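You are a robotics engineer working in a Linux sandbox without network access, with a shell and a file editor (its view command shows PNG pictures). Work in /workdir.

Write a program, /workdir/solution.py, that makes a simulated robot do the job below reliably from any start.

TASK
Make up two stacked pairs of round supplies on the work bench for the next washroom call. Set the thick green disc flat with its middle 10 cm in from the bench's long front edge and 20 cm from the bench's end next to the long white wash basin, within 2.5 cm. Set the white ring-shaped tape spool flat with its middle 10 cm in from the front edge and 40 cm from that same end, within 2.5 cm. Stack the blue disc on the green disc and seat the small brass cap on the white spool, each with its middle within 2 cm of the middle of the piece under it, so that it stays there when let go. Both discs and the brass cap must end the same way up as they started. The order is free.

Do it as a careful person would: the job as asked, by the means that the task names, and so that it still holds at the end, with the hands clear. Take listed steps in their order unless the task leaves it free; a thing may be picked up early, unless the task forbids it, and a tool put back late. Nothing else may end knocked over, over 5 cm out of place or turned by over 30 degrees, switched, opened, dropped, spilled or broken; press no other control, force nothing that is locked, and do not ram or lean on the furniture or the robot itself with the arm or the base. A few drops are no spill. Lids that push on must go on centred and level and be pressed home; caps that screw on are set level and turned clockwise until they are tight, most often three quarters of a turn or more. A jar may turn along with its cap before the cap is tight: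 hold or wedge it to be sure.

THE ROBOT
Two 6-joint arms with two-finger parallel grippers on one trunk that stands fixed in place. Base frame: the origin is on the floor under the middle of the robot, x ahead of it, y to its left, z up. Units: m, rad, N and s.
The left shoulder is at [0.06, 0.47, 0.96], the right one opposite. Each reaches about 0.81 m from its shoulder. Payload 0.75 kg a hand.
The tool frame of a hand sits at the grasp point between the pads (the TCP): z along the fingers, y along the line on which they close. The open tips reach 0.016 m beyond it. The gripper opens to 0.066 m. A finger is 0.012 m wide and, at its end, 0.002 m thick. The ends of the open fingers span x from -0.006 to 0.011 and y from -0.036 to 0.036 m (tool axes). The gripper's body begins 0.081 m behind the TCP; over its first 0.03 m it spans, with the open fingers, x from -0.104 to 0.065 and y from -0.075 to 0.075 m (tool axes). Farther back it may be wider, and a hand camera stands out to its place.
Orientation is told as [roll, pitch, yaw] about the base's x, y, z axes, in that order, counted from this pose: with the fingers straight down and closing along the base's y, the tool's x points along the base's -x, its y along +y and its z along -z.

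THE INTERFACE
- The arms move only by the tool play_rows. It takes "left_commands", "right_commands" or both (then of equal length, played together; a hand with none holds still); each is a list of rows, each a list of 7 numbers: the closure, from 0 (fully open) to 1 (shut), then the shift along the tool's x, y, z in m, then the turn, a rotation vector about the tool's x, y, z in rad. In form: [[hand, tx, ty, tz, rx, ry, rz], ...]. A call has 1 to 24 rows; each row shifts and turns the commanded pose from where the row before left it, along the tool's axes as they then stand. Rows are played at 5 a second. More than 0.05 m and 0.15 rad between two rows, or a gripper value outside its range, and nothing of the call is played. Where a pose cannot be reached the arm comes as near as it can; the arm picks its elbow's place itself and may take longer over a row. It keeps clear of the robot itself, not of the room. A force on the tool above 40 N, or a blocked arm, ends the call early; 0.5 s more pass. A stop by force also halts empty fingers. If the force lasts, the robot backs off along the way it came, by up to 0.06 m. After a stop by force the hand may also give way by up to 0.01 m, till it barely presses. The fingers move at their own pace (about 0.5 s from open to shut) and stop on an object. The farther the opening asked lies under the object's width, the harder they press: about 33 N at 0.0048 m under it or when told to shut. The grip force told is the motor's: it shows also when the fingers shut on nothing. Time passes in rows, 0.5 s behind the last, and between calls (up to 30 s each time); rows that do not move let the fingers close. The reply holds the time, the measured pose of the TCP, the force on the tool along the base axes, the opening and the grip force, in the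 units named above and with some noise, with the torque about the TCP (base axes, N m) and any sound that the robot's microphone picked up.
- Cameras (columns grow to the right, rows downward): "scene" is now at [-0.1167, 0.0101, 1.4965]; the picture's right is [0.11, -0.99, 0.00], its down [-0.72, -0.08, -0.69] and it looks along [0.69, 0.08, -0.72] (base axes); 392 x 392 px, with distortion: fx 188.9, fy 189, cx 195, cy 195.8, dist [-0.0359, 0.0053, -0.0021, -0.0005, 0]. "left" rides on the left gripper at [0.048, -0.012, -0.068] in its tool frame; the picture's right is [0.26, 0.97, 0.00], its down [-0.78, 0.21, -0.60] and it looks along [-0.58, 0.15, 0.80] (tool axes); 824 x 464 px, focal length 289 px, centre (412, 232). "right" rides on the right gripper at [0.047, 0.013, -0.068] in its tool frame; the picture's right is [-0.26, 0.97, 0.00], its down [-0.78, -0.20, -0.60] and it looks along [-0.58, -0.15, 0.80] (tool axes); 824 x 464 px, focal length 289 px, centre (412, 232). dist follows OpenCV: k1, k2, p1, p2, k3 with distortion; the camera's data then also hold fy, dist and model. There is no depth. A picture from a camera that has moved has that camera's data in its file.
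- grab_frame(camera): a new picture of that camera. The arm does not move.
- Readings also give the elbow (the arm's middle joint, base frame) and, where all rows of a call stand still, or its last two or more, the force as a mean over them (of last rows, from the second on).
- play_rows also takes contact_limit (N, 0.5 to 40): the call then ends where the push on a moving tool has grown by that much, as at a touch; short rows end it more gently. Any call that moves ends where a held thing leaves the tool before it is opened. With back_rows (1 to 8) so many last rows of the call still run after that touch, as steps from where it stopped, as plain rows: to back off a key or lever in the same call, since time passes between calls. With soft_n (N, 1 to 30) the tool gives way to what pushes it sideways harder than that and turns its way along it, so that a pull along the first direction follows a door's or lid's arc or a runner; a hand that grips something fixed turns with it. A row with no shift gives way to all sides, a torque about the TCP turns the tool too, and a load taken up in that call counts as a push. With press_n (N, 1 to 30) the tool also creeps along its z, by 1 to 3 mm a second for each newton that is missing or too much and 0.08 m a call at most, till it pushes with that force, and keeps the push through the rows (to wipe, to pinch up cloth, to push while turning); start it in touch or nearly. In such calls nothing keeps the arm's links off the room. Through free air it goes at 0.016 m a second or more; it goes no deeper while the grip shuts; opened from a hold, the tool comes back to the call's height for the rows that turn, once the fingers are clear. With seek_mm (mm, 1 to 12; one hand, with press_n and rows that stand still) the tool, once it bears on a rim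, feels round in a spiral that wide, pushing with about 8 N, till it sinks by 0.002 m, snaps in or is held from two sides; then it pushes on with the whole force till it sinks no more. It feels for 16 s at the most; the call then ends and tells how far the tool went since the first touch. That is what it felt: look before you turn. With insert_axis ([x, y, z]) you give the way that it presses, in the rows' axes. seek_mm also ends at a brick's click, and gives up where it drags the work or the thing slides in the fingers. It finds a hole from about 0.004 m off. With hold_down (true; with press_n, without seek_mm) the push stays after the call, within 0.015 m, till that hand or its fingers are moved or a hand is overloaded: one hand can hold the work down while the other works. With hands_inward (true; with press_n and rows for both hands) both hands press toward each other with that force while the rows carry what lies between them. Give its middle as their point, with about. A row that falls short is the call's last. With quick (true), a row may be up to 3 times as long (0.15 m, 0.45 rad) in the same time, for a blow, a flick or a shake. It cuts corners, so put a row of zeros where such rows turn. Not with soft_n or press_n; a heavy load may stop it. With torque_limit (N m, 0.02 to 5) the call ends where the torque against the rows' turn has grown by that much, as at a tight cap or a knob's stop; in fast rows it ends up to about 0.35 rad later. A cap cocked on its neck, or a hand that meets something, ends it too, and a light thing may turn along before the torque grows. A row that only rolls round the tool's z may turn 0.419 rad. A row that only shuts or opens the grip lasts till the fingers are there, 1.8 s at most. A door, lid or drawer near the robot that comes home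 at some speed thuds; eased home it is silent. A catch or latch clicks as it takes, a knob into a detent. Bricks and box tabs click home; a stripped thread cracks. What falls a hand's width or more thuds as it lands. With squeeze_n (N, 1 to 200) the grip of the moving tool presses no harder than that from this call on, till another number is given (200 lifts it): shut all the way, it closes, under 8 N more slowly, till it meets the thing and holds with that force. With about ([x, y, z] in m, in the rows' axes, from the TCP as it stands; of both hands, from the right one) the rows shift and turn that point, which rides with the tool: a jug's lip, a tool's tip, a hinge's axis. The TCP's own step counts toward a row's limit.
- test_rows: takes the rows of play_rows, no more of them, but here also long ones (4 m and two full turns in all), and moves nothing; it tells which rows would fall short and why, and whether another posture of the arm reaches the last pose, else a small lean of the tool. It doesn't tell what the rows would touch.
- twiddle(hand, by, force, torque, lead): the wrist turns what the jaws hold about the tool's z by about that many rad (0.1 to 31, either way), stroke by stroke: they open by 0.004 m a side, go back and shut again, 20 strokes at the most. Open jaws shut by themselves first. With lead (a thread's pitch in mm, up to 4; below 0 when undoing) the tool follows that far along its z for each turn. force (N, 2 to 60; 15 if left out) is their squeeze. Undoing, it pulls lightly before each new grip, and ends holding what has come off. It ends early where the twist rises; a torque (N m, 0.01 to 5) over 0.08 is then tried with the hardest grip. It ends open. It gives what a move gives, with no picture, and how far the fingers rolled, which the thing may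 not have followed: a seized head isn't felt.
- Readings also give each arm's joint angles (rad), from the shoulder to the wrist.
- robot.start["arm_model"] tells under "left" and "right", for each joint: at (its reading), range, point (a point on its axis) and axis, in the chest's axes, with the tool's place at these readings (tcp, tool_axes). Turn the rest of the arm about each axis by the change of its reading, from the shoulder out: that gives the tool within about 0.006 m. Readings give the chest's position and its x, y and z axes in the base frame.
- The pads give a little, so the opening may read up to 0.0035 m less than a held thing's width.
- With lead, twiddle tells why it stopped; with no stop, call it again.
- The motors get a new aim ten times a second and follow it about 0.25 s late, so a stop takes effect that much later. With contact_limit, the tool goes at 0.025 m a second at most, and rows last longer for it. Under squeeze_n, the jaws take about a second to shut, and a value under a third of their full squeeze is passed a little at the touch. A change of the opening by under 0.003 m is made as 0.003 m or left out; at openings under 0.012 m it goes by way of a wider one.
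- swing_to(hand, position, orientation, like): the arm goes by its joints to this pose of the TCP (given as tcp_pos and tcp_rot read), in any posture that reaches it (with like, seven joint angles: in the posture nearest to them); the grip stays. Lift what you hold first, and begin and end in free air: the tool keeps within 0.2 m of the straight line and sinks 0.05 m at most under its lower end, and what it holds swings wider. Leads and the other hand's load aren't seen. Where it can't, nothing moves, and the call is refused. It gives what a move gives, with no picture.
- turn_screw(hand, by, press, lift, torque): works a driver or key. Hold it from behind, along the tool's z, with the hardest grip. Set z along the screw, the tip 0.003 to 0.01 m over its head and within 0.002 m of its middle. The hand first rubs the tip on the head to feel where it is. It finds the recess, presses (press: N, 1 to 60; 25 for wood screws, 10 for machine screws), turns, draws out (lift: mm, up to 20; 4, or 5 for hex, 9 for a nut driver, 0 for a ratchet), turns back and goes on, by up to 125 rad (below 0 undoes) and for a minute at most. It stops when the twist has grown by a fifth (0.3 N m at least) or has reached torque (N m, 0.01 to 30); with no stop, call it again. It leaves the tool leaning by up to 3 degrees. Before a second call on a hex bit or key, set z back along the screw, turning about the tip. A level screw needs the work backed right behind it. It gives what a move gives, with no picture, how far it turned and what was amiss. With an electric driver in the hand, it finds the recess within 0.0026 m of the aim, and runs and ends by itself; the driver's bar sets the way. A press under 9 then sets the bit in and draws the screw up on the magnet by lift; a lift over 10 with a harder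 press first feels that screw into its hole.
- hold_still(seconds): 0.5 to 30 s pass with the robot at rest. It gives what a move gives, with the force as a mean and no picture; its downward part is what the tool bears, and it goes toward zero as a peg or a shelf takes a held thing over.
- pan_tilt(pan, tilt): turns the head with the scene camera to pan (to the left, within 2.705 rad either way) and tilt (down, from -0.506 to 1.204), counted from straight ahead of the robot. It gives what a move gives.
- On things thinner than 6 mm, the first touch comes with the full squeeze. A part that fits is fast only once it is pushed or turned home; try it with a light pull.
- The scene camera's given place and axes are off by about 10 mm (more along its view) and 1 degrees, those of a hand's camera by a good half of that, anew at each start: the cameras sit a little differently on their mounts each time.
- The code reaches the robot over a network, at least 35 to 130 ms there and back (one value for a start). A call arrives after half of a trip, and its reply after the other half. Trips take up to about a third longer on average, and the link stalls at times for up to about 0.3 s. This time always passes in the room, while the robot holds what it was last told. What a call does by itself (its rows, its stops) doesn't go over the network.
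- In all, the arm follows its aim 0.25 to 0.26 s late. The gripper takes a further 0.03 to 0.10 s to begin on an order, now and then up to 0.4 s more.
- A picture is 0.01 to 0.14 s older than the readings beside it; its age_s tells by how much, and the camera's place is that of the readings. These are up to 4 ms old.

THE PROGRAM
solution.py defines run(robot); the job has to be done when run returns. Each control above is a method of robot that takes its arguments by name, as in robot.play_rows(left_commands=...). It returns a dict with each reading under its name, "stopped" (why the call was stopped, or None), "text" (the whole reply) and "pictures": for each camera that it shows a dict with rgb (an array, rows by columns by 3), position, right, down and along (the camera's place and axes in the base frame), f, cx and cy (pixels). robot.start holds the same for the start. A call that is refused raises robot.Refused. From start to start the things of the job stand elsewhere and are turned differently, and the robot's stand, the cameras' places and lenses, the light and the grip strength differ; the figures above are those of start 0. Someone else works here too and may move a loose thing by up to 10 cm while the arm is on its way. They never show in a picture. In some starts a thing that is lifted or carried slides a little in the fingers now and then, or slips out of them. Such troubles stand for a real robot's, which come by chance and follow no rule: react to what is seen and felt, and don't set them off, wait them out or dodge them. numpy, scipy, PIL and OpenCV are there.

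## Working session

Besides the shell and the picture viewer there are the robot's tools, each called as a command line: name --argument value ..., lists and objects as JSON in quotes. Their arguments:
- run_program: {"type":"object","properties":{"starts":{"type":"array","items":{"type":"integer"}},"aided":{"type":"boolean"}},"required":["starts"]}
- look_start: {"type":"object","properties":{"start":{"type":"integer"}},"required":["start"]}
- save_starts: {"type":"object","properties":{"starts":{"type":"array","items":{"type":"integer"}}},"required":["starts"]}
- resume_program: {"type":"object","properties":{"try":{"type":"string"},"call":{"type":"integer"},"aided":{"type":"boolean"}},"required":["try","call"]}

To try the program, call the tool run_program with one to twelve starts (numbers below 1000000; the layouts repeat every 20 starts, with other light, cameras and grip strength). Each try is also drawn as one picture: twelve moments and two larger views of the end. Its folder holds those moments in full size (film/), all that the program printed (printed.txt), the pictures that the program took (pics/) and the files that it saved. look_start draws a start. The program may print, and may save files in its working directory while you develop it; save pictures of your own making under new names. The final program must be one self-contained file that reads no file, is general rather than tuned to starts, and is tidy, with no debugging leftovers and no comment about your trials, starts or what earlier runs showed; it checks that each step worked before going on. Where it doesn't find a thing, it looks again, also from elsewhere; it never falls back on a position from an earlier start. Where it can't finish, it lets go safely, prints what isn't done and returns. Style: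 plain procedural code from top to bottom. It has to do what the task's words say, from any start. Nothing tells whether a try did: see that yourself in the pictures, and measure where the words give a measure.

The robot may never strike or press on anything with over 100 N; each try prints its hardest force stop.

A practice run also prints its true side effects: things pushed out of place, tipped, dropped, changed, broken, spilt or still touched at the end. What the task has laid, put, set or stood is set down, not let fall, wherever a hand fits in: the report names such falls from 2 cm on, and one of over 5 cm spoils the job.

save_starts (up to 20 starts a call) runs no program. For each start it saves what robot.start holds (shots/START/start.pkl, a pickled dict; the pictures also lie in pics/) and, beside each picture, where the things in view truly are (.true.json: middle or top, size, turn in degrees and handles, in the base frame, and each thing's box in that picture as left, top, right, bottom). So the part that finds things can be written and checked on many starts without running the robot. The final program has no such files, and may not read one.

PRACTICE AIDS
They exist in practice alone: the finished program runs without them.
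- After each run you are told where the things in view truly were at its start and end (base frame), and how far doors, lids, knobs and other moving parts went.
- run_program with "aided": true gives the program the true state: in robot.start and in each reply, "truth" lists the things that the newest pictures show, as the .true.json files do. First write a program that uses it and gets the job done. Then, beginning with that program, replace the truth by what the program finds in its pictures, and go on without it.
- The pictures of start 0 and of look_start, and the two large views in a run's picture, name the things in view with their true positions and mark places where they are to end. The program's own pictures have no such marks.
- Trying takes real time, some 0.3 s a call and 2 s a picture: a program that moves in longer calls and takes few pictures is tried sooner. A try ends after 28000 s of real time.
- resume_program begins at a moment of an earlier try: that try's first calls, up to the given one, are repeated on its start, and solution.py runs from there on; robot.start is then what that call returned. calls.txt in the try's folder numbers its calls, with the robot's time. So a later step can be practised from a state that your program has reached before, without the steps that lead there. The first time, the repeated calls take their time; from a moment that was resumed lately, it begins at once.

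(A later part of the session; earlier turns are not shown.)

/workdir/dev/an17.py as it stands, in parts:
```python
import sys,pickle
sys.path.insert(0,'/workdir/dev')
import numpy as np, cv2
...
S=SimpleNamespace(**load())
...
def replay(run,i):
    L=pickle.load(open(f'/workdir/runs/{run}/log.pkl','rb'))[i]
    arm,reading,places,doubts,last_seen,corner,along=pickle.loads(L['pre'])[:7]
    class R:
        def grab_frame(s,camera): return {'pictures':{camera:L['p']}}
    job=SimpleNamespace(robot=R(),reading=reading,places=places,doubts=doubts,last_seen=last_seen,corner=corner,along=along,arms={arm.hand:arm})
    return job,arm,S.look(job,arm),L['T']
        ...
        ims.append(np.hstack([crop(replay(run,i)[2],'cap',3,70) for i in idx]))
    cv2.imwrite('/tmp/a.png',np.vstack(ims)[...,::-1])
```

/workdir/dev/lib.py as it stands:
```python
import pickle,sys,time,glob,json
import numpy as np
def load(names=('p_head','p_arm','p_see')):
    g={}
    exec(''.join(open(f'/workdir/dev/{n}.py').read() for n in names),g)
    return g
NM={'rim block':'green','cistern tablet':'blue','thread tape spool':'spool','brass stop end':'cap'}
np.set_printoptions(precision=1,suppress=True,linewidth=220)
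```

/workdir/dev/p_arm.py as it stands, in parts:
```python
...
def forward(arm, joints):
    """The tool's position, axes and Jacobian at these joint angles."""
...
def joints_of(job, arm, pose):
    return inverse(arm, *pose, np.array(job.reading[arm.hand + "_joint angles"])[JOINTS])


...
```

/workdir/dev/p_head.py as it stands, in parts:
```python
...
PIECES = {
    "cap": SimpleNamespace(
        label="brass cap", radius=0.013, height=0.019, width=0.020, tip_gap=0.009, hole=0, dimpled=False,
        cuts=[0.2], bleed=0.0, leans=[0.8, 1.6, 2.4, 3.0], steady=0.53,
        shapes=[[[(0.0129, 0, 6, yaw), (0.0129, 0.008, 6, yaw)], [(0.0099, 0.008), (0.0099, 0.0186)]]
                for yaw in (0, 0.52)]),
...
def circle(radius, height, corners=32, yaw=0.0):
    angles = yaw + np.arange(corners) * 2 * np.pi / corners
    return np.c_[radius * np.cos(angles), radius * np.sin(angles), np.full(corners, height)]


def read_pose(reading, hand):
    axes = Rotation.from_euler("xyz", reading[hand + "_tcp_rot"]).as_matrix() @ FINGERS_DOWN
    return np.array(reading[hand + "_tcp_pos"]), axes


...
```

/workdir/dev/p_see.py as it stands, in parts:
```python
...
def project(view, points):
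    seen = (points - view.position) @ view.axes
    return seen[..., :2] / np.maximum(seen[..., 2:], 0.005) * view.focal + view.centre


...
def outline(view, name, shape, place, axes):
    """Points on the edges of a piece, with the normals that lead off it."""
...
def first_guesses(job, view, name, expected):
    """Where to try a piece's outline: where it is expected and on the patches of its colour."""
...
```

```bash
cd /workdir; echo == 4; sed -n '/PLAN (.blue/,$p' runs/023_start4/trace.txt | cut -c1-230 | head -50; echo == 8; sed -n '/PLAN (.blue/,$p' runs/023_start8/trace.txt | cut -c1-230 | head -16; grep -E "^(PLAN|PRINT)" runs/023_start8/trace.txt
```

```text
== 4
PLAN ('blue', 'left', array([618.4,  24.4, 869.8]), array([549. ,  24.1, 864.4]), None, 'tilt 45 yaw -39 -42 cost 4.9')
   72.3 move r [ 360. -380. 1120.]  err [-4.1 -0.2  8.6] elb 1.80 j4 0.1 j5 1.34 F [8.7, 3.9, 3.7] op 0.066  
   77.0 move l [585.2  50.9 954.8]  err [ 0.2 -1.4 -4.3] elb 1.06 j4 -0.0 j5 0.61 F [-17.5, 13.4, -0.4] op 0.066  
        opening 0.065 0.066 0.0 [ 0.1 -0.6  0.4] 
        LOOK 10 l tw [-3.4  0.4  2.3] eye 0.98  |blue [617  18 860][ 0 -6  0] 0.98 d4 |green [607 -63 859][ 2 -6 -1] 0.95 d5
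   81.3 move l [601.9  30.8 905. ]  err [-1.  -0.4 -2.1] elb 0.91 j4 -0.0 j5 0.62 F [-21.4, 17.8, 0.6] op 0.066  
        LOOK 11 l tw [-3.4  0.3  2.2] eye 0.98  |blue [707  17 860][-2 -7  0] 0.91 d5 |green [607 -64 859][ 2 -7 -1] 0.86 d4
   83.1 move l [584.2  44.9 945.3]  err [ -1.3  -0.4 -16.7] elb 1.03 j4 -0.0 j5 0.64 F [20.5, -15.6, -3.2] op 0.066  
   84.1 move l [584.2  44.9 945.3]  err [-0.3 -0.8 -6.8] elb 1.02 j4 -0.0 j5 0.65 F [0.3, -1.2, -7.3] op 0.066  
PLAN ('blue', 'left', array([707.5,  17.3, 859.7]), array([549. ,  24.1, 864.4]), None, 'tilt 60 yaw -35 -87 cost 37.8')
   87.8 move l [664.9  47.  942.2]  err [ 1.1 -0.7  4.3] elb 0.83 j4 0.0 j5 0.38 F [-16.9, 11.1, 1.2] op 0.066  
        opening 0.065 0.066 0.1 [0.2 0.  0.2] 
        LOOK 12 l tw [-3.6  0.1  2.1] eye 0.98  |blue [707  14 860][ -2 -10   0] 0.86 d4
      dq [ 252.6 -348.2  118.2] lag [ 7.2 18.   1.7] rise [ 8.1  2.7 -0.8] fall [45.2 17.8  4.2]
   93.0 move l [687.5  28.2 898.5]  err [-0.6  0.1  0.3] elb 0.48 j4 0.0 j5 0.49 F [-27.9, 20.9, 1.3] op 0.066  
        LOOK 13 l tw [-3.6  0.1  1.9] eye 0.98  |blue [709  14 859][  0 -10  -1] 0.95 d3
      dq [ 72.3 -73.2  -8.3] lag [-15.7  59.9 -23.5] rise [ -3.9   6.7 -12.8] fall [41.2 29.8  0.2]
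   94.9 move l [692.4  25.7 876.5]  err [-0.3  1.2  2.4] elb 0.41 j4 -0.0 j5 0.49 F [-10.8, 8.9, 3.8] op 0.066  
        LOOK 14 l tw [-3.5  0.2  2. ] eye 0.98  |blue [711  13 859][  2 -11  -1] 0.96 d2
        opening 0 0.0 15.5 [-0.8 -0.6 -2. ] 
PRINT Note: the fingers missed the blue disc.
        opening 0.042 0.0418 0.0 [-0.3  0.2 -1.7] 
      dq [-264.9   67.7  207.9] lag [57.9 10.9  0.2] rise [ -3.9   6.7 -12.8] fall [41.2 29.8  0.2]
  101.6 move l [ 670.1   41.1 1015.9] TOUCH [-20.   14.3 134.8] err [ 0.9 -0.3 -5.9] elb 0.49 j4 -0.0 j5 0.69 F [-2.0, 1.1, -8.6] op 0.0418  
        opening 0.066 0.066 0.1 [-0.3  1.9 -0.6] 
  107.7 move l [ 400.  240. 1100.]  err [ 2.4 -1.5  3. ] elb 1.58 j4 -0.2 j5 1.25 F [-4.9, 6.4, -2.7] op 0.066  
        LOOK 15 l tw [-2.9  0.8  1. ] eye 0.98  |cap [594 312 857][11  1 -3] 0.99 d9 |spool [571 418 861][8 0 1] 1.00 d9 |green [615 -58 859][10 -1 -1] 0.95 d11
  110.5 move l [ 360.  380. 1120.]  err [-4.2  2.4  6.8] elb 1.78 j4 -0.1 j5 1.39 F [11.0, -5.2, 6.9] op 0.066  
  113.2 move r [ 420. -220. 1060.]  err [ 0.4 -0.9 -0.6] elb 1.64 j4 -0.1 j5 1.09 F [-11.3, -9.3, -6.6] op 0.066  
        LOOK 16 r tw [-3.3  0.3 -1.5] eye 1.00 
  116.4 move r [ 360. -380. 1120.]  err [-3.8 -0.2  2.6] elb 1.80 j4 0.1 j5 1.36 F [10.1, 2.9, 6.4] op 0.066  
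      dq [ 1458.  -1426.1  -176.2] lag [ 4.1  4.9 -6.6] rise [ 1.2 -0.8 -6.6] fall [32.2 10.4  5.5]
  122.0 move l [615.9  67.  944.2]  err [ 0.4 -1.8 -0.4] elb 0.34 j4 -0.5 j5 1.22 F [3.1, -1.9, 4.4] op 0.066  
        LOOK 17 l tw [-3.1  0.5  0.7] eye 0.98  |blue [730   9 865][ 4 -2  5] 0.94 d5
      dq [-69.7  18.8 177.2] lag [  0.   15.9 -12.3] rise [  0.5   0.3 -10. ] fall [32.  13.7  4.3]
  125.3 move l [594.6  96.  945.3]  err [ 0.4 -0.1 -0.8] elb 0.36 j4 -0.0 j5 1.40 F [-2.9, 1.3, 2.1] op 0.066  
        LOOK 18 l tw [-3.2  0.1  1.2] eye 0.99  |blue [728   9 861][ 2 -2  1] 0.99 d7 |green [610 -59 860][ 5 -2  0] 0.83 d6
      dq [  51.7  -18.2 -145.3] lag [ 3.4  1.5 -7.3] rise [ 2.2 -2.1 -8.4] fall [32.6  6.4  4.9]
  128.1 move l [623.5  87.1 944.2]  err [1.  0.1 1.9] elb 0.35 j4 0.4 j5 1.25 F [0.2, -2.1, 4.3] op 0.066  
        LOOK 19 l tw [-3.5 -0.5  1.9] eye 0.99  |blue [724   5 855][-2 -6 -5] 0.98 d6 |green [605 -64 853][ 0 -7 -7] 0.87 d6
PLAN None
        opening 0.088 0.066 0.1 [-0.6  0.5 -3.3] 
      dq [-134.5   23.1  133. ] lag [44.4 19.7 -8. ] rise [ 2.2 -2.1 -8.4] fall [32.6  6.4  4.9]
  132.4 move l [ 617.4  104.5 1024. ] TOUCH [-17.8  23.6  68.2] err [-11.3   6.8 -13. ] elb 0.39 j4 0.4 j5 1.38 F [20.3, -9.3, 1.7] op 0.066  
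        opening 0.066 0.066 0.2 [-0.4  0.4 -0.4] 
PRINT Not in place: blue.
== 8
PLAN ('blue', 'left', array([657.9,  -5.2, 864.3]), array([546. , -30.7, 863.1]), None, 'tilt 50 yaw -38 -31 cost 11.8')
   36.4 move r [ 360. -380. 1120.]  err [-1.5  0.6  1.5] elb 1.77 j4 0.0 j5 1.39 F [7.4, 4.4, 1.2] op 0.066  
   41.6 move l [621.9  23.4 948.6]  err [-1.   1.7 -7.2] elb 0.89 j4 -0.1 j5 0.51 F [-22.2, 17.6, -1.6] op 0.066  
        opening 0.065 0.066 0.1 [ 0.  -0.2  0.1] 
        LOOK 4 l tw [ 1.6 -0.4 -0.7] eye 0.99  |blue [739 -51 866][ 0 -4  6] 0.99 d6 |green [ 647 -200  865][ 1 -6  5] 0.98 d7
   44.7 move l [621.9  23.4 948.6] trim err [ 0.3  1.  -1.3] elb 0.86 j4 0.0 j5 0.54 F [-23.0, 16.2, -1.4] op 0.066  
PLAN ('green', 'right', array([ 647.1, -200. ,  864.8]), array([ 600.9, -110.8,  863.1]), None, 'tilt 30 yaw 25 34 cost 0.7')
   51.6 move l [ 360.  380. 1120.]  err [ 1.4 -2.2  2. ] elb 1.78 j4 0.0 j5 1.37 F [3.1, -1.0, -7.0] op 0.066  
   55.7 move r [ 619.8 -212.5  952.2]  err [ 3.7  1.3 -2.3] elb 1.09 j4 0.0 j5 0.91 F [-22.2, -11.1, -4.6] op 0.066  
        opening 0.066 0.066 0.1 [0.1 0.2 0.2] 
        LOOK 5 r tw [-0.5 -0.8  0.1] eye 1.00  |green [ 650 -196  862][ 4 -2  2] 0.99 d3
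   59.5 move r [ 636.9 -201.4  911.9]  err [-1.4 -0.1 -1.7] elb 1.04 j4 0.0 j5 0.86 F [-21.2, -9.8, -0.7] op 0.066  
        LOOK 6 r tw [-0.6 -0.9 -0. ] eye 1.00  |green [ 650 -196  861][ 4 -2  1] 0.97 d2
   61.6 move r [ 645.3 -197.8  883.7]  err [-1.3  1.5 -0.5] elb 1.02 j4 0.0 j5 0.82 F [-22.4, -10.1, 0.2] op 0.066  
        LOOK 7 r tw [-0.5 -0.8 -0.1] eye 1.00  |green [ 650 -195  861][ 4 -1  1] 0.95 d2
        opening 0 0.0497 18.3 [1.8 0.3 0.3] 
PLAN ('blue', 'left', array([657.9,  -5.2, 864.3]), array([546. , -30.7, 863.1]), None, 'tilt 50 yaw -38 -31 cost 11.8')
PLAN ('green', 'right', array([ 647.1, -200. ,  864.8]), array([ 600.9, -110.8,  863.1]), None, 'tilt 30 yaw 25 34 cost 0.7')
PLAN None
PLAN None
PRINT Not in place: blue.
```

```bash
cd /workdir; for s in 3 7 11 13; do echo == $s; grep -E "^(PRINT|TIPPED|RIGHTING|PLAN)|STOP" runs/023_start$s/trace.txt | grep -v "has tipped" | cut -c1-200 | head -34; done
```

```text
== 3
PLAN ('green', 'right', array([ 644.3, -186.2,  864.8]), array([599.2, -61.9, 863.6]), None, 'tilt 35 yaw 26 37 cost 1.8')
PLAN ('blue', 'left', array([605. ,  72.8, 860.7]), array([544.8,  38.4, 863.6]), None, 'tilt 35 yaw -36 -42 cost 1.6')
PLAN ('blue', 'right', array([544.7,  38. , 859.9]), array([601.4, -61. , 883.8]), 'green', 'tilt 40 yaw 46 37 cost 3.7')
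PLAN ('blue', 'left', array([600.3,  11.1, 862.7]), array([599.9, -60.1, 884.6]), 'green', 'tilt 55 yaw -55 -44 cost 11.9')
  132.3 move l [589.9  19.2 910.4]  err [ -1.9  -0.1 -10.2] elb 1.09 j4 0.7 j5 0.45 F [2.4, -1.4, 0.9] op 0.0079 STOP stopped in row 6 (left hand): the held thing left the tool; the comman 
PRINT Note: the blue disc slipped out of the left hand.
PLAN ('blue', 'right', array([594.7,  14.4, 858.1]), array([598.9, -66.2, 879.3]), 'green', 'tilt 50 yaw 12 37 cost 9.7')
PRINT DROP blue [27.8 -8.7  0. ]
PLAN ('green', 'left', array([585.8, -45.6, 862. ]), array([564.7,  18.3, 863.6]), None, 'tilt 50 yaw -44 -42 cost 7.7')
PLAN ('blue', 'right', array([625.8, -80.5, 862.8]), array([ 643.7, -142.2,  863.6]), None, 'tilt 40 yaw 35 29 cost 2.7')
PLAN ('green', 'right', array([571.2,  19.6, 861. ]), array([599.2, -61.9, 863.6]), None, 'tilt 40 yaw 44 37 cost 4.4')
PLAN ('blue', 'right', array([ 641.9, -140.7,  862.6]), array([601.8, -59.9, 883.5]), 'green', 'tilt 35 yaw 30 37 cost 2.3')
PRINT DROP blue [  0.2 -27.8   0. ]
PRINT Note: the blue disc is not where it was.
TIPPED? blue [] [] 1.0s truth [([0.539, -0.104, 0.881], 97, 12.0)]
PLAN None
PRINT Not in place: blue.
== 7
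PLAN ('green', 'right', array([ 581.2, -257.2,  860.9]), array([ 607.6, -113.5,  860.7]), None, 'tilt 30 yaw 22 33 cost 0.8')
PLAN ('blue', 'right', array([534.5,   6.2, 856.6]), array([ 608.5, -112.2,  879.8]), 'green', 'tilt 35 yaw 45 33 cost 1.7')
PRINT DROP blue [-7.4 26.3  0. ]
PLAN ('blue', 'left', array([603.3, -80.8, 857.1]), array([552.9, -33.3, 860.7]), None, 'tilt 60 yaw -45 -16 cost 16.0')
PLAN ('green', 'right', array([ 619.1, -126.1,  865.8]), array([ 607.6, -113.5,  860.7]), None, 'tilt 30 yaw 32 33 cost 1.2')
PLAN ('blue', 'right', array([550.2, -34.7, 857.6]), array([ 606.8, -112.3,  879.8]), 'green', 'tilt 30 yaw 42 33 cost 1.2')
PRINT DROP blue [  4.7 -32.5   0. ]
PRINT Note: the blue disc is not where it was.
TIPPED? blue [ 590.3 -173.8  878.7] ['99/-74 0.98'] 1.1s truth [([0.583, -0.166, 0.881], 97, -166.0)]
PLAN None
PRINT Not in place: blue.
== 11
PLAN ('blue', 'left', array([675.5,  57.9, 866.5]), array([567.3,  46.2, 863.8]), None, 'tilt 45 yaw -34 -40 cost 8.1')
PLAN ('green', 'right', array([ 536.7, -182.9,  866.6]), array([602.1, -53.9, 863.8]), None, 'tilt 35 yaw 31 37 cost 2.0')
PLAN ('green', 'right', array([ 535.4, -166.8,  862.5]), array([602.1, -53.9, 863.8]), None, 'tilt 35 yaw 33 37 cost 2.2')
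PLAN ('blue', 'right', array([571.4,  57.6, 859.4]), array([605.9, -52.4, 881.8]), 'green', 'tilt 50 yaw 46 37 cost 7.7')
PRINT DROP blue [-8.6 31.1  0. ]
PLAN ('blue', 'left', array([604.9,   3.3, 861.2]), array([547.2,  26.2, 863.8]), None, 'tilt 45 yaw -56 -42 cost 7.3')
PLAN ('blue', 'left', array([608.2, -11.4, 867.9]), array([547.2,  26.2, 863.8]), None, 'tilt 45 yaw -56 -42 cost 7.7')
PLAN ('green', 'right', array([ 646. , -121.7,  867. ]), array([602.1, -53.9, 863.8]), None, 'tilt 40 yaw 31 37 cost 2.7')
PLAN ('green', 'right', array([ 642.8, -105.2,  860.3]), array([602.1, -53.9, 863.8]), None, 'tilt 40 yaw 32 37 cost 2.7')
  259.9 move r [596.9 -57.9 899.9]  err [-0.5 -0.   0.5] elb 1.00 j4 -0.0 j5 0.65 F [5.3, 4.2, 1.7] op 0.0 STOP stopped in row 7 (right hand): the held thing left the tool; the comma 
PRINT Note: the green disc slipped out of the right hand.
PLAN ('green', 'right', array([616.2, -70.8, 866.7]), array([602.1, -53.9, 863.8]), None, 'tilt 35 yaw 36 37 cost 2.6')
PLAN ('blue', 'right', array([551.1,  36.6, 860. ]), array([603.8, -54.4, 880.9]), 'green', 'tilt 40 yaw 46 37 cost 3.9')
PRINT DROP blue [  6.8 -27.5   0. ]
PLAN ('blue', 'right', array([ 608.2, -101.4,  862.1]), array([603.7, -52.9, 882.2]), 'green', 'tilt 40 yaw 64 37 cost 5.1')
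PLAN None
PRINT Note: the blue disc is not to be seen on the green disc.
TIPPED? blue [606.2 -54.1 884.3] ['3/-124 0.90', '1/-35 0.99', '0/168 0.99'] 2.8s truth [([0.606, -0.062, 0.891], 180, -35.0)]
RIGHTING ('right', 'up', 'tilt 45 yaw 38', 'down', 'tilt 15 yaw 31', array([ 547. , -173.8,  855.7]), 'cost 38.7', 'lean after 151')
RIGHTING ('right', 'up', 'tilt -35 yaw 120', 'down', 'tilt 55 yaw -23', array([ 547. , -133.8,  855.7]), 'cost 37.1', 'lean after 90')
TIPPED? blue [ 545.1 -145.9  877.2] ['85/157 0.98', '83/158 0.99', '80/159 0.97'] 2.9s truth [([0.549, -0.153, 0.881], 97, 142.0)]
RIGHTING ('right', 'up', 'tilt 45 yaw 68', 'down', 'tilt 15 yaw 31', array([ 547. , -173.8,  855.7]), 'cost 24.1', 'lean after 97')
TIPPED? blue [ 564.1 -162.   876.4] ['85/116 0.95', '84/115 0.97', '81/115 0.97'] 2.0s truth [([0.566, -0.17, 0.881], 97, -157.0)]
RIGHTING ('right', 'up', 'tilt 35 yaw 25', 'down', 'tilt 15 yaw 35', array([ 547. , -133.8,  855.7]), 'cost 55.2', 'lean after 96')
TIPPED? blue [ 544.2 -131.8  877. ] ['83/130 0.94', '83/127 0.98', '81/127 0.98'] 2.1s truth [([0.547, -0.139, 0.881], 97, -142.0)]
RIGHTING ('right', 'up', 'tilt 45 yaw 38', 'down', 'tilt 5 yaw 31', array([ 547. , -173.8,  855.7]), 'cost 24.7', 'lean after 96')
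PRINT Note: the blue disc is not upright.
TIPPED? blue [ 525.7 -184.8  877.1] ['83/132 0.89', '83/129 0.98', '81/130 0.98'] 2.0s truth [([0.53, -0.191, 0.881], 97, -141.0)]
RIGHTING ('right', 'up', 'tilt -15 yaw -50', 'down', 'tilt 55 yaw 57', array([ 647. , -153.9,  855.7]), 'cost 15.0', 'lean after 28')
PLAN ('blue', 'right', array([ 661. , -159.7,  867.3]), array([607. , -56.3, 881.5]), 'green', 'tilt 40 yaw 27 37 cost 2.7')
  711.7 move r [ 648.7 -163.1  913.3]  err [-2.5  0.8 -3.7] elb 1.09 j4 -0.0 j5 0.64 F [-1.8, -0.5, -0.4] op 0.0007 STOP stopped in row 6 (right hand): the held thing left the tool; the comma 
PRINT Note: the blue disc slipped out of the right hand.
PLAN ('blue', 'right', array([ 657.4, -161.4,  866.8]), array([606.2, -58.3, 882.5]), 'green', 'tilt 35 yaw 27 37 cost 2.4')
  756.1 move r [601.4 -62.  917.2]  err [  7.4 -14.    0.8] elb 0.81 j4 -0.0 j5 0.89 F [6.6, 5.6, 2.2] op 0.0 STOP stopped in row 8 (right hand): the held thing left the tool; the comma 
== 13
PLAN ('green', 'right', array([ 598.6, -157.5,  871.2]), array([606.8, -48.4, 863.4]), None, 'tilt 40 yaw 30 38 cost 2.8')
PRINT Note: the green disc is not where it was.
TIPPED? green [ 596.5 -159.   869.9] ['2/-142 0.89', '1/3 0.99', '1/121 0.94'] 3.1s truth [([0.6, -0.166, 0.871], 0, -58.0)]
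PLAN ('green', 'right', array([ 598.9, -158.1,  863.6]), array([606.8, -48.4, 863.4]), None, 'tilt 40 yaw 30 38 cost 2.9')
PRINT Note: the green disc is not where it was.
TIPPED? green [ 596.5 -159.   870. ] ['2/-154 0.89', '1/-15 0.98', '1/75 0.91'] 3.0s truth [([0.6, -0.166, 0.871], 0, -58.0)]
PLAN ('green', 'right', array([ 598.9, -158.2,  863.7]), array([606.8, -48.4, 863.4]), None, 'tilt 40 yaw 30 38 cost 2.9')
PRINT Note: the green disc is not where it was.
TIPPED? green [ 596.6 -159.2  870.2] ['1/-165 0.89', '1/-4 0.99', '0/68 0.92'] 3.0s truth [([0.6, -0.166, 0.871], 0, -58.0)]
PLAN ('green', 'right', array([ 598.8, -158.3,  863.7]), array([606.8, -48.4, 863.4]), None, 'tilt 40 yaw 30 38 cost 2.9')
PRINT Note: the green disc is not where it was.
TIPPED? green [ 596.4 -158.9  870. ] ['1/-155 0.90', '1/-35 0.99', '0/83 0.90'] 4.2s truth [([0.6, -0.166, 0.871], 0, -58.0)]
PLAN ('green', 'right', array([ 598.9, -158.3,  863.7]), array([606.8, -48.4, 863.4]), None, 'tilt 40 yaw 30 38 cost 2.9')
PRINT Note: the green disc is not where it was.
TIPPED? green [ 596.6 -158.8  870. ] ['1/-145 0.90', '1/-3 0.99', '1/82 0.93'] 4.5s truth [([0.6, -0.166, 0.871], 0, -58.0)]
PLAN ('green', 'right', array([ 598.9, -158.2,  863.8]), array([606.8, -48.4, 863.4]), None, 'tilt 40 yaw 30 38 cost 2.9')
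PLAN ('blue', 'right', array([548.6,  40.1, 862.9]), array([609.3, -44.5, 886.2]), 'green', 'tilt 45 yaw 46 38 cost 4.4')
PRINT DROP blue [27.6  7.9  0. ]
PLAN ('blue', 'left', array([686.3,  -3.4, 864.7]), array([550.4,  30.6, 863.4]), None, 'tilt 60 yaw -37 3 cost 23.1')
  319.5 move l [680.9   4.5 884.4]  err [ 0.5  0.6 18.6] elb 0.41 j4 0.0 j5 0.46 F [7.6, -6.3, 1.1] op 0.066 STOP stopped in row 6 (left hand): the force on the tool passed its limit a 
  321.0 move l [680.9   4.5 884.4]  err [ 3.5 -1.4 39.3] elb 0.38 j4 0.0 j5 0.46 F [15.3, -10.6, 1.6] op 0.066 STOP stopped in row 4 (left hand): the force on the tool passed its limit a 
PRINT Note: the left hand stays 0.042 m off its way.
RIGHTING None
PRINT Note: the blue disc is not upright.
RIGHTING None
PRINT Note: the blue disc is not upright.
RIGHTING None
PRINT Note: the blue disc is not upright.
RIGHTING None
PRINT Note: the blue disc is not upright.
RIGHTING None
PRINT Note: the blue disc is not upright.
RIGHTING None
PRINT Note: the blue disc is not upright.
```

```bash
cd /workdir; sed -n 1,34p runs/023_start13/trace.txt | cut -c1-210; grep -n -B12 "stays 0.042" runs/023_start13/trace.txt | cut -c1-220
```

```text
        opening 0.088 0.066 0.0 [0.  0.1 0. ] 
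        opening 0.066 0.066 0.1 [ 0.1  1.5 -0.1] 
        opening 0.088 0.066 0.1 [ 0.   0.1 -0.1] 
        opening 0.066 0.066 0.0 [-0.7  0.1 -0.6] 
   10.9 move l [ 400.  240. 1100.]  err [-1.6  0.   4.4] elb 1.62 j4 -0.2 j5 1.21 F [-9.6, 9.4, -6.5] op 0.066  
        LOOK 0 l tw [ 1.9 -1.7  0.9] eye 0.98  |cap [551 139 860][-1 -1  0] 0.99 d9 |blue [546  30 864][-3  1  4] 0.95 d9 |spool [566 252 863][-3 -1  3] 1.00 d8 |green [ 597 -164  863][-3  2  3] 0.96 d12
        bench [496.4] [] {}
   14.5 move l [ 360.  380. 1120.]  err [-4.   1.2  3.3] elb 1.78 j4 0.0 j5 1.39 F [11.4, -4.7, 6.2] op 0.066  
   17.2 move r [ 420. -220. 1060.]  err [ 0.3 -0.2  4. ] elb 1.59 j4 -0.2 j5 1.16 F [-8.5, -6.9, -3.3] op 0.066  
        LOOK 1 r tw [ 4.1 -0.3 -4.2] eye 0.96  |cap [561 143 871][ 9  3 11] 0.82 d12 |blue [557  29 874][ 8  0 14] 0.85 d9 |green [ 608 -162  875][ 8  4 15] 0.98 d8
        bench [496.4 511.3] [-253.8] {'green': array([607.4, -52.2, 868.9])}
   21.0 move r [ 360. -380. 1120.]  err [-4.1 -0.2  3.7] elb 1.77 j4 -0.1 j5 1.40 F [11.9, 4.5, 6.4] op 0.066  
   24.6 move l [ 440.  100. 1040.]  err [-0.7  0.2 -2. ] elb 1.25 j4 -0.2 j5 1.18 F [-12.1, 14.4, -7.5] op 0.066  
        LOOK 2 l tw [ 1.6 -1.9  0.7] eye 1.00  |cap [552 140 859][ 0  0 -1] 0.98 d7 |blue [546  31 864][-3  2  4] 0.98 d6 |spool [567 252 863][-2 -1  3] 1.00 d7 |green [ 596 -159  866][-4  7  6] 0.84 d10
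        bench [496.4 511.3 497.4] [-253.8] {'green': array([606.8, -51.9, 863.4])}
   29.3 move l [ 360.  380. 1120.]  err [-0.9  0.7  1.9] elb 1.76 j4 0.0 j5 1.40 F [11.5, -5.1, 6.1] op 0.066  
   31.5 move r [ 440. -320. 1040.]  err [0.  0.4 0.8] elb 1.67 j4 -0.1 j5 1.21 F [-12.1, -6.8, -4.6] op 0.066  
        LOOK 3 r tw [ 4.1  1.2 -4.6] eye 0.96  |green [ 596 -169  872][-4 -3 12] 0.80 d9
        bench [496.4 511.3 497.4] [-253.8] {'green': array([606.8, -51.9, 863.4])}
   34.3 move r [ 360. -380. 1120.]  err [-1.2 -1.2  2. ] elb 1.78 j4 -0.1 j5 1.38 F [10.7, 4.8, 6.8] op 0.066  
   36.3 move l [ 440.  360. 1040.]  err [ 0.4 -0.5 -1.2] elb 1.86 j4 0.0 j5 1.00 F [0.6, -2.7, 6.9] op 0.066  
        LOOK 4 l tw [ 2.4 -0.2  0.1] eye 1.00  |cap [554 137 860][ 2 -3  0] 0.98 d9 |blue [550  28 863][ 1 -1  3] 0.96 d10 |spool [569 253 864][0 0 4] 0.76 d7
        bench [496.4 511.3 497.4 505.4] [-253.8] {'green': array([608.1, -52.4, 863.4])}
   38.9 move l [ 360.  380. 1120.]  err [-1.   1.   4.5] elb 1.78 j4 0.0 j5 1.37 F [3.6, 1.0, -9.1] op 0.066  
   42.5 move r [ 440.  -80. 1040.]  err [-0.3  0.  -3.3] elb 1.13 j4 -0.3 j5 1.26 F [-12.1, -17.1, -7.0] op 0.066  
        LOOK 5 r tw [ 3.6  1.9 -4.4] eye 1.00  |blue [549  32 871][ 0  3 11] 0.90 d7 |green [ 599 -158  871][-1  8 11] 0.89 d7
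        bench [496.4 511.3 497.4 505.4 502.8] [-253.8 -244.5] {'green': array([606.8, -48.4, 863.4])}
PLAN ('green', 'right', array([ 598.6, -157.5,  871.2]), array([606.8, -48.4, 863.4]), None, 'tilt 40 yaw 30 38 cost 2.8')
   45.9 move r [ 565.2 -176.9  957.8]  err [-0.2 -0.6 -1.6] elb 1.51 j4 -0.0 j5 0.53 F [0.0, 2.0, 6.3] op 0.066  
        opening 0.066 0.066 0.2 [ 0.  -0.3 -1.3] 
        LOOK 6 r tw [ 4.8  3.3 -4.8] eye 1.00  |blue [547  32 866][-2  3  6] 0.79 d7 |green [ 596 -158  866][-4  8  6] 0.90 d3
   49.8 move r [ 580.9 -167.1  913.3]  err [ 0.2  0.3 -0.6] elb 1.48 j4 -0.1 j5 0.44 F [-14.4, -10.3, 2.1] op 0.066  
        LOOK 7 r tw [ 4.9  3.2 -4.8] eye 1.00  |green [ 597 -156  865][-3 10  5] 0.96 d2
   51.9 move r [ 591.3 -159.7  886.4]  err [ 0.5 -0.4 -0.3] elb 1.44 j4 -0.1 j5 0.40 F [-14.4, -9.1, 2.9] op 0.066  
211-        LOOK 59 l tw [ 1.4 -0.9 -0.5] eye 1.00  TILT blue 180 [0.69, -0.013, 0.869] |blue [696  -5 868][6 8 8] 0.99 d4
212-      dq [ 267.9 -389.1  115.4] lag [11.9  5.2  8.7] rise [9.7 0.2 2.5] fall [25.4  7.   9.5]
213-  316.5 move l [676.4   9.8 906.4]  err [-0.8  1.  -4.8] elb 0.52 j4 0.0 j5 0.45 F [-27.3, 20.7, 1.5] op 0.066  
214-      dq [ -1.1  -1.7 -10.3] lag [10.8 15.3 -1.1] rise [9.7 1.8 2.5] fall [25.4 12.   9.5]
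215-  317.4 move l [676.4   9.8 906.4] trim err [ 0.4  0.4 -1.4] elb 0.51 j4 0.0 j5 0.44 F [-26.4, 20.5, 0.9] op 0.066  
216-        LOOK 60 l tw [ 1.4 -1.  -0.3] eye 1.00  TILT blue 180 [0.69, -0.013, 0.869] |blue [695  -6 867][5 7 7] 0.89 d3
217-      dq [  61.1 -102.9   19.8] lag [0. 0. 0.] rise [9.7 1.8 2.5] fall [25.4 12.   9.5]
218-  319.5 move l [680.9   4.5 884.4]  err [ 0.5  0.6 18.6] elb 0.41 j4 0.0 j5 0.46 F [7.6, -6.3, 1.1] op 0.066 STOP stopped in row 6 (left hand): the force on the tool passed its limit a 
219-      dq [ -4.5 -37.4   3.8] lag [0. 0. 0.] rise [9.7 1.8 2.5] fall [25.4 12.   9.5]
220-  321.0 move l [680.9   4.5 884.4]  err [ 3.5 -1.4 39.3] elb 0.38 j4 0.0 j5 0.46 F [15.3, -10.6, 1.6] op 0.066 STOP stopped in row 4 (left hand): the force on the tool passed its limit a 
221-      dq [-2.  -2.2  0.6] lag [-42.1  13.   -9.2] rise [-2.3  2.  -4.5] fall [21.4 12.6  7.2]
222-  322.8 move l [680.9   4.5 884.4]  err [ 2.8 -2.7 41.9] elb 0.37 j4 0.1 j5 0.46 F [-6.0, 3.6, 9.0] op 0.066  
223:PRINT Note: the left hand stays 0.042 m off its way.
```

```bash
cd /workdir; sed -n 34,36p runs/023_start13/trace.txt | cut -c1-210; cat > /tmp/v.py <<'EOF'
import sys
sys.path.insert(0,'/workdir/dev')
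from an17 import *
ims=[]
for i in (7,8):
    job,arm,v,T=replay('023_start13',i)
    im=v.picture['rgb'].copy()
    pl=job.places['green']
    for p in S.project(v,S.outline(v,'green',S.PIECES['green'].shapes[0],pl,np.eye(3))[0]): cv2.circle(im,(int(p[0]),int(p[1])),1,(255,0,0),-1)
    m=cv2.cvtColor(np.clip(v.maps['green']*600,0,255).astype(np.uint8),cv2.COLOR_GRAY2RGB)
    ims.append(np.hstack([im,m]))
    print(v.found.keys(),job.places['green'],S.first_guesses(job,v,'green',[job.last_seen['green']]),v.level)
cv2.imwrite('/tmp/a.png',np.vstack(ims)[...,::-1])
EOF
python3 /tmp/v.py
```

```text
   51.9 move r [ 591.3 -159.7  886.4]  err [ 0.5 -0.4 -0.3] elb 1.44 j4 -0.1 j5 0.40 F [-14.4, -9.1, 2.9] op 0.066  
        LOOK 8 r tw [ 4.8  3.2 -5.3] eye 1.00 
PRINT Note: the green disc is not where it was.
dict_keys(['green']) [ 0.6 -0.2  0.9] [array([ 0.6, -0.2,  0.9])] 0.8743572391583356
dict_keys([]) [ 0.6 -0.2  0.9] [array([ 0.6, -0.2,  0.9]), array([ 0.6, -0.2,  0.9])] 0.8743572391583356
```

View /tmp/a.png

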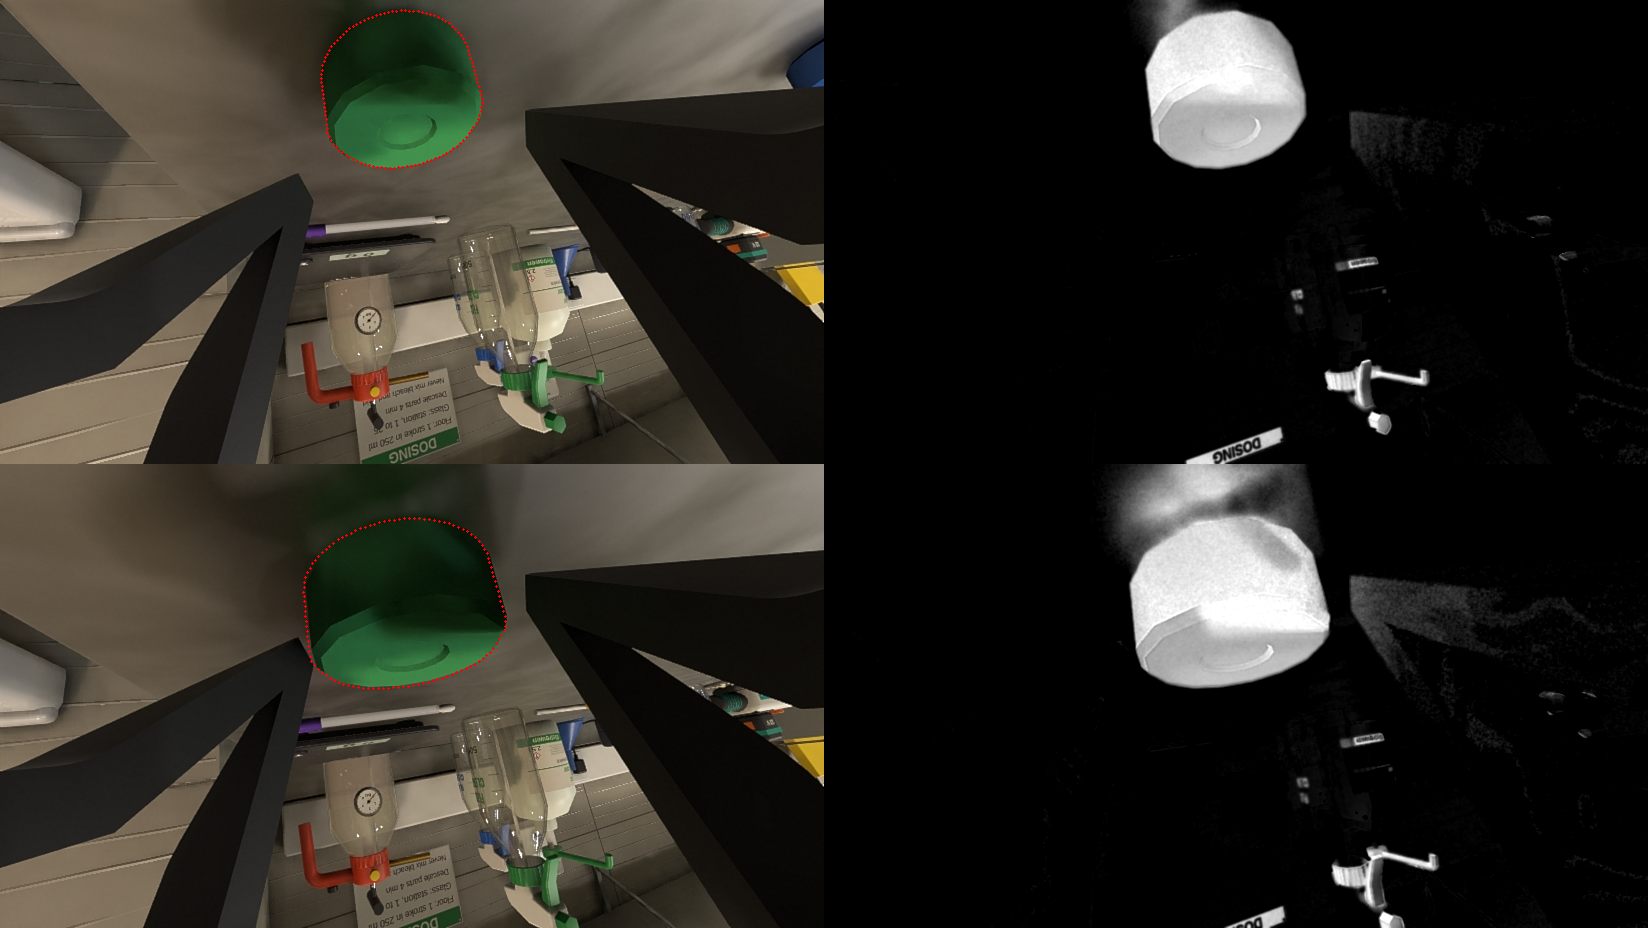

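```bash
cd /workdir; cat > dev/an26.py <<'EOF'
# where pieces were found after they had been moved by someone else
import pickle,glob,re,sys,json
import numpy as np
rows=[];n=0
for run in sorted(glob.glob('/workdir/runs/0*_start*')):
    try: L=pickle.load(open(run+'/log.pkl','rb'));tr=open(run+'/trace.txt').read().split('\n')
    except Exception: continue
    if not L or not any(l.get('T') for l in L) or not any(t.startswith('PLAN') for t in tr): continue
    n+=1;last={};name=None
    for t in tr:
        m=re.match(r"PLAN \('(\w+)'",t)
        if m: name=m.group(1)
        if t.strip().startswith('opening 0 ') or 'DROP' in t or 'slipped' in t: last.pop(name,None)
        if 'DROP' in t: break
        m=re.search(r'LOOK (\d+)',t)
        if m:
            l=L[int(m.group(1))]
            held=pickle.loads(l['pre'])[0].held if 'pre' in l else None
            for k,p in l['T'].items():
                if k==held: last.pop(k,None);continue
                if k in last and np.hypot(*(p-last[k])[:2])>.02:
                    d=lambda q:min(np.hypot(q[0]-.06,q[1]-s) for s in(.47,-.47))
                    rows.append((run[-11:],k,name,last[k][:2],p[:2],np.hypot(*(p-last[k])[:2]),d(last[k]),d(p)))
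                last[k]=p
print(n,'runs')
for r in sorted(rows,key=lambda r:-r[7]): print(r[0],r[1],r[2],r[3],r[4],'%.3f  %.3f -> %.3f'%r[5:])
EOF
python3 dev/an26.py
```

```text
84 runs
/023_start8 blue blue [ 0.66  -0.005] [ 0.739 -0.047] 0.089  0.759 -> 0.800
011_start17 blue blue [ 0.656 -0.046] [ 0.748 -0.083] 0.099  0.731 -> 0.789
/023_start4 blue blue [0.617 0.024] [0.709 0.024] 0.092  0.714 -> 0.787
018_start17 blue blue [ 0.656 -0.046] [0.684 0.013] 0.065  0.731 -> 0.773
/017_start5 green green [ 0.687 -0.15 ] [ 0.699 -0.069] 0.082  0.704 -> 0.754
011_start23 green green [ 0.645 -0.182] [ 0.683 -0.093] 0.097  0.652 -> 0.728
017_start13 blue blue [0.549 0.029] [0.617 0.008] 0.071  0.658 -> 0.724
/023_start3 blue blue [0.542 0.039] [0.598 0.012] 0.062  0.647 -> 0.707
011_start18 green green [ 0.645 -0.162] [ 0.716 -0.221] 0.092  0.661 -> 0.702
/022_start1 green green [ 0.635 -0.219] [ 0.665 -0.132] 0.092  0.627 -> 0.693
018_start16 blue blue [ 0.531 -0.028] [ 0.608 -0.047] 0.079  0.646 -> 0.692
018_start14 green green [ 0.65  -0.179] [ 0.655 -0.119] 0.060  0.658 -> 0.691
/021_start9 green green [ 0.602 -0.168] [ 0.69  -0.194] 0.092  0.620 -> 0.688
011_start19 blue blue [ 0.524 -0.062] [ 0.588 -0.053] 0.065  0.618 -> 0.673
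/010_start5 cap cap [0.565 0.164] [0.648 0.163] 0.083  0.590 -> 0.663
/018_start9 green green [ 0.602 -0.168] [ 0.672 -0.218] 0.086  0.620 -> 0.662
010_start10 green green [ 0.629 -0.309] [ 0.696 -0.289] 0.070  0.591 -> 0.661
/022_start9 green green [ 0.602 -0.168] [ 0.665 -0.213] 0.077  0.620 -> 0.657
011_start21 green green [ 0.635 -0.219] [ 0.681 -0.257] 0.060  0.627 -> 0.657
/018_start1 green blue [ 0.604 -0.11 ] [ 0.621 -0.13 ] 0.026  0.652 -> 0.656
/010_start1 green green [ 0.635 -0.219] [ 0.622 -0.132] 0.088  0.627 -> 0.656
/022_start3 blue blue [0.548 0.039] [ 0.539 -0.031] 0.071  0.651 -> 0.650
018_start12 cap cap [0.574 0.202] [0.648 0.203] 0.074  0.580 -> 0.646
/008_start0 green green [ 0.563 -0.231] [ 0.63  -0.169] 0.091  0.557 -> 0.645
/017_start1 blue blue [ 0.603 -0.042] [ 0.547 -0.048] 0.056  0.691 -> 0.644
/009_start8 green green [ 0.646 -0.194] [ 0.607 -0.152] 0.057  0.648 -> 0.633
018_start11 green green [ 0.536 -0.174] [ 0.618 -0.177] 0.082  0.561 -> 0.630
009_start11 green green [ 0.536 -0.174] [ 0.621 -0.204] 0.090  0.561 -> 0.621
/010_start3 cap cap [0.549 0.272] [0.635 0.238] 0.092  0.528 -> 0.620
020_start14 cap cap [0.533 0.189] [0.542 0.138] 0.052  0.550 -> 0.585
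```

```bash
cd /workdir; grep -n -E " 3(1[6-9]|2[0-3])\.[0-9]" runs/023_start13/calls.txt | cut -c1-400; head -5 runs/023_start13/calls.txt | cut -c1-300; python3 - <<'EOF'
import sys,pickle,glob
sys.path.insert(0,'/workdir/dev')
import numpy as np
from an17 import S,SimpleNamespace
np.set_printoptions(precision=3,suppress=True,linewidth=200)
for run in('018_start16','023_start13','023_start4','022_start9'):
  X={'left':[],'right':[]}
  for L in pickle.load(open('runs/%s/log.pkl'%run,'rb')):
    arm,reading=pickle.loads(L['pre'])[:2];job=SimpleNamespace(reading=reading)
    q=S.joints_of(job,arm,S.read_pose(reading,arm.hand));lag=q-S.joints_of(job,arm,arm.aim)
    if q[2]<1.0 or arm.held: continue
    J=S.forward(arm,q)[2];tau=J.T@np.r_[reading[arm.hand+'_wrist_force'],reading[arm.hand+'_wrist_torque']]
    X[arm.hand].append(np.r_[lag,tau])
  for h,x in X.items():
    x=np.array(x)
    if len(x)>8: print(run,h,len(x),'kp',np.array([np.polyfit(x[:,i],x[:,6+i],1)[0] for i in range(6)]),'r',np.array([np.corrcoef(x[:,i],x[:,6+i])[0,1] for i in range(6)]),'tau range',np.ptp(x[:,6:],axis=0))
EOF
grep -h -o "STOP stopped.*" runs/023_start13/trace.txt | head -2; grep -rh -o "the force on the tool passed its limit[^\"]\{0,400\}" runs/*/printed.txt runs/*/calls.txt 2>/dev/null | head -3
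```

```text
194:194 316.5 s play_rows
195:195 317.4 s play_rows
196:196 317.5 s grab_frame
197:197 319.5 s play_rows
198:198 321.0 s play_rows
199:199 322.8 s play_rows
1 1.4 s play_rows
2 2.8 s swing_to
3 4.2 s play_rows
4 5.5 s play_rows
5 7.4 s swing_to
018_start16 left 12 kp [ 101.994    8.919  243.796   24.796 -115.58    -7.27 ] r [ 0.445  0.098  0.722  0.656 -0.359 -0.608] tau range [2.241 4.366 8.549 0.609 4.353 0.215]
018_start16 right 15 kp [252.626  -3.48  188.824   8.666 281.071  -0.167] r [ 0.741 -0.086  0.389  0.373  0.586 -0.021] tau range [ 3.229  2.775 10.566  0.585  8.015  0.147]
023_start13 left 14 kp [ 127.39  -331.486  311.812  -26.037  -19.403   -1.843] r [ 0.603 -0.403  0.828 -0.606 -0.089 -0.304] tau range [2.053 4.292 8.359 0.463 3.966 0.106]
023_start13 right 51 kp [277.72   34.849 458.534  10.084 111.27   -1.683] r [ 0.733  0.319  0.81   0.224  0.304 -0.167] tau range [ 4.3    7.876 11.408  0.997  8.051  0.224]
022_start9 left 15 kp [ 99.274  54.421 263.505   1.874  33.59   -7.519] r [ 0.222  0.579  0.771  0.034  0.124 -0.591] tau range [3.751 5.135 8.89  1.404 5.907 0.192]
022_start9 right 20 kp [  31.597   10.416  333.108  -30.489 -194.127   -2.521] r [ 0.172  0.15   0.912 -0.752 -0.352 -0.272] tau range [1.923 5.728 9.807 0.999 7.734 0.182]
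STOP stopped in row 6 (left hand): the force on the tool passed its limit a 
STOP stopped in row 4 (left hand): the force on the tool passed its limit a 
the force on the tool passed its limit at 40 N (the readings are from after the stop); the commanded pose is now the measured one 33.3
the force on the tool passed its limit at 40 N (the readings are from after the stop); the commanded pose is now the measured one 35.2
the force on the tool passed its limit at 40 N (the readings are from after the stop); the commanded pose is now the measured one)
```

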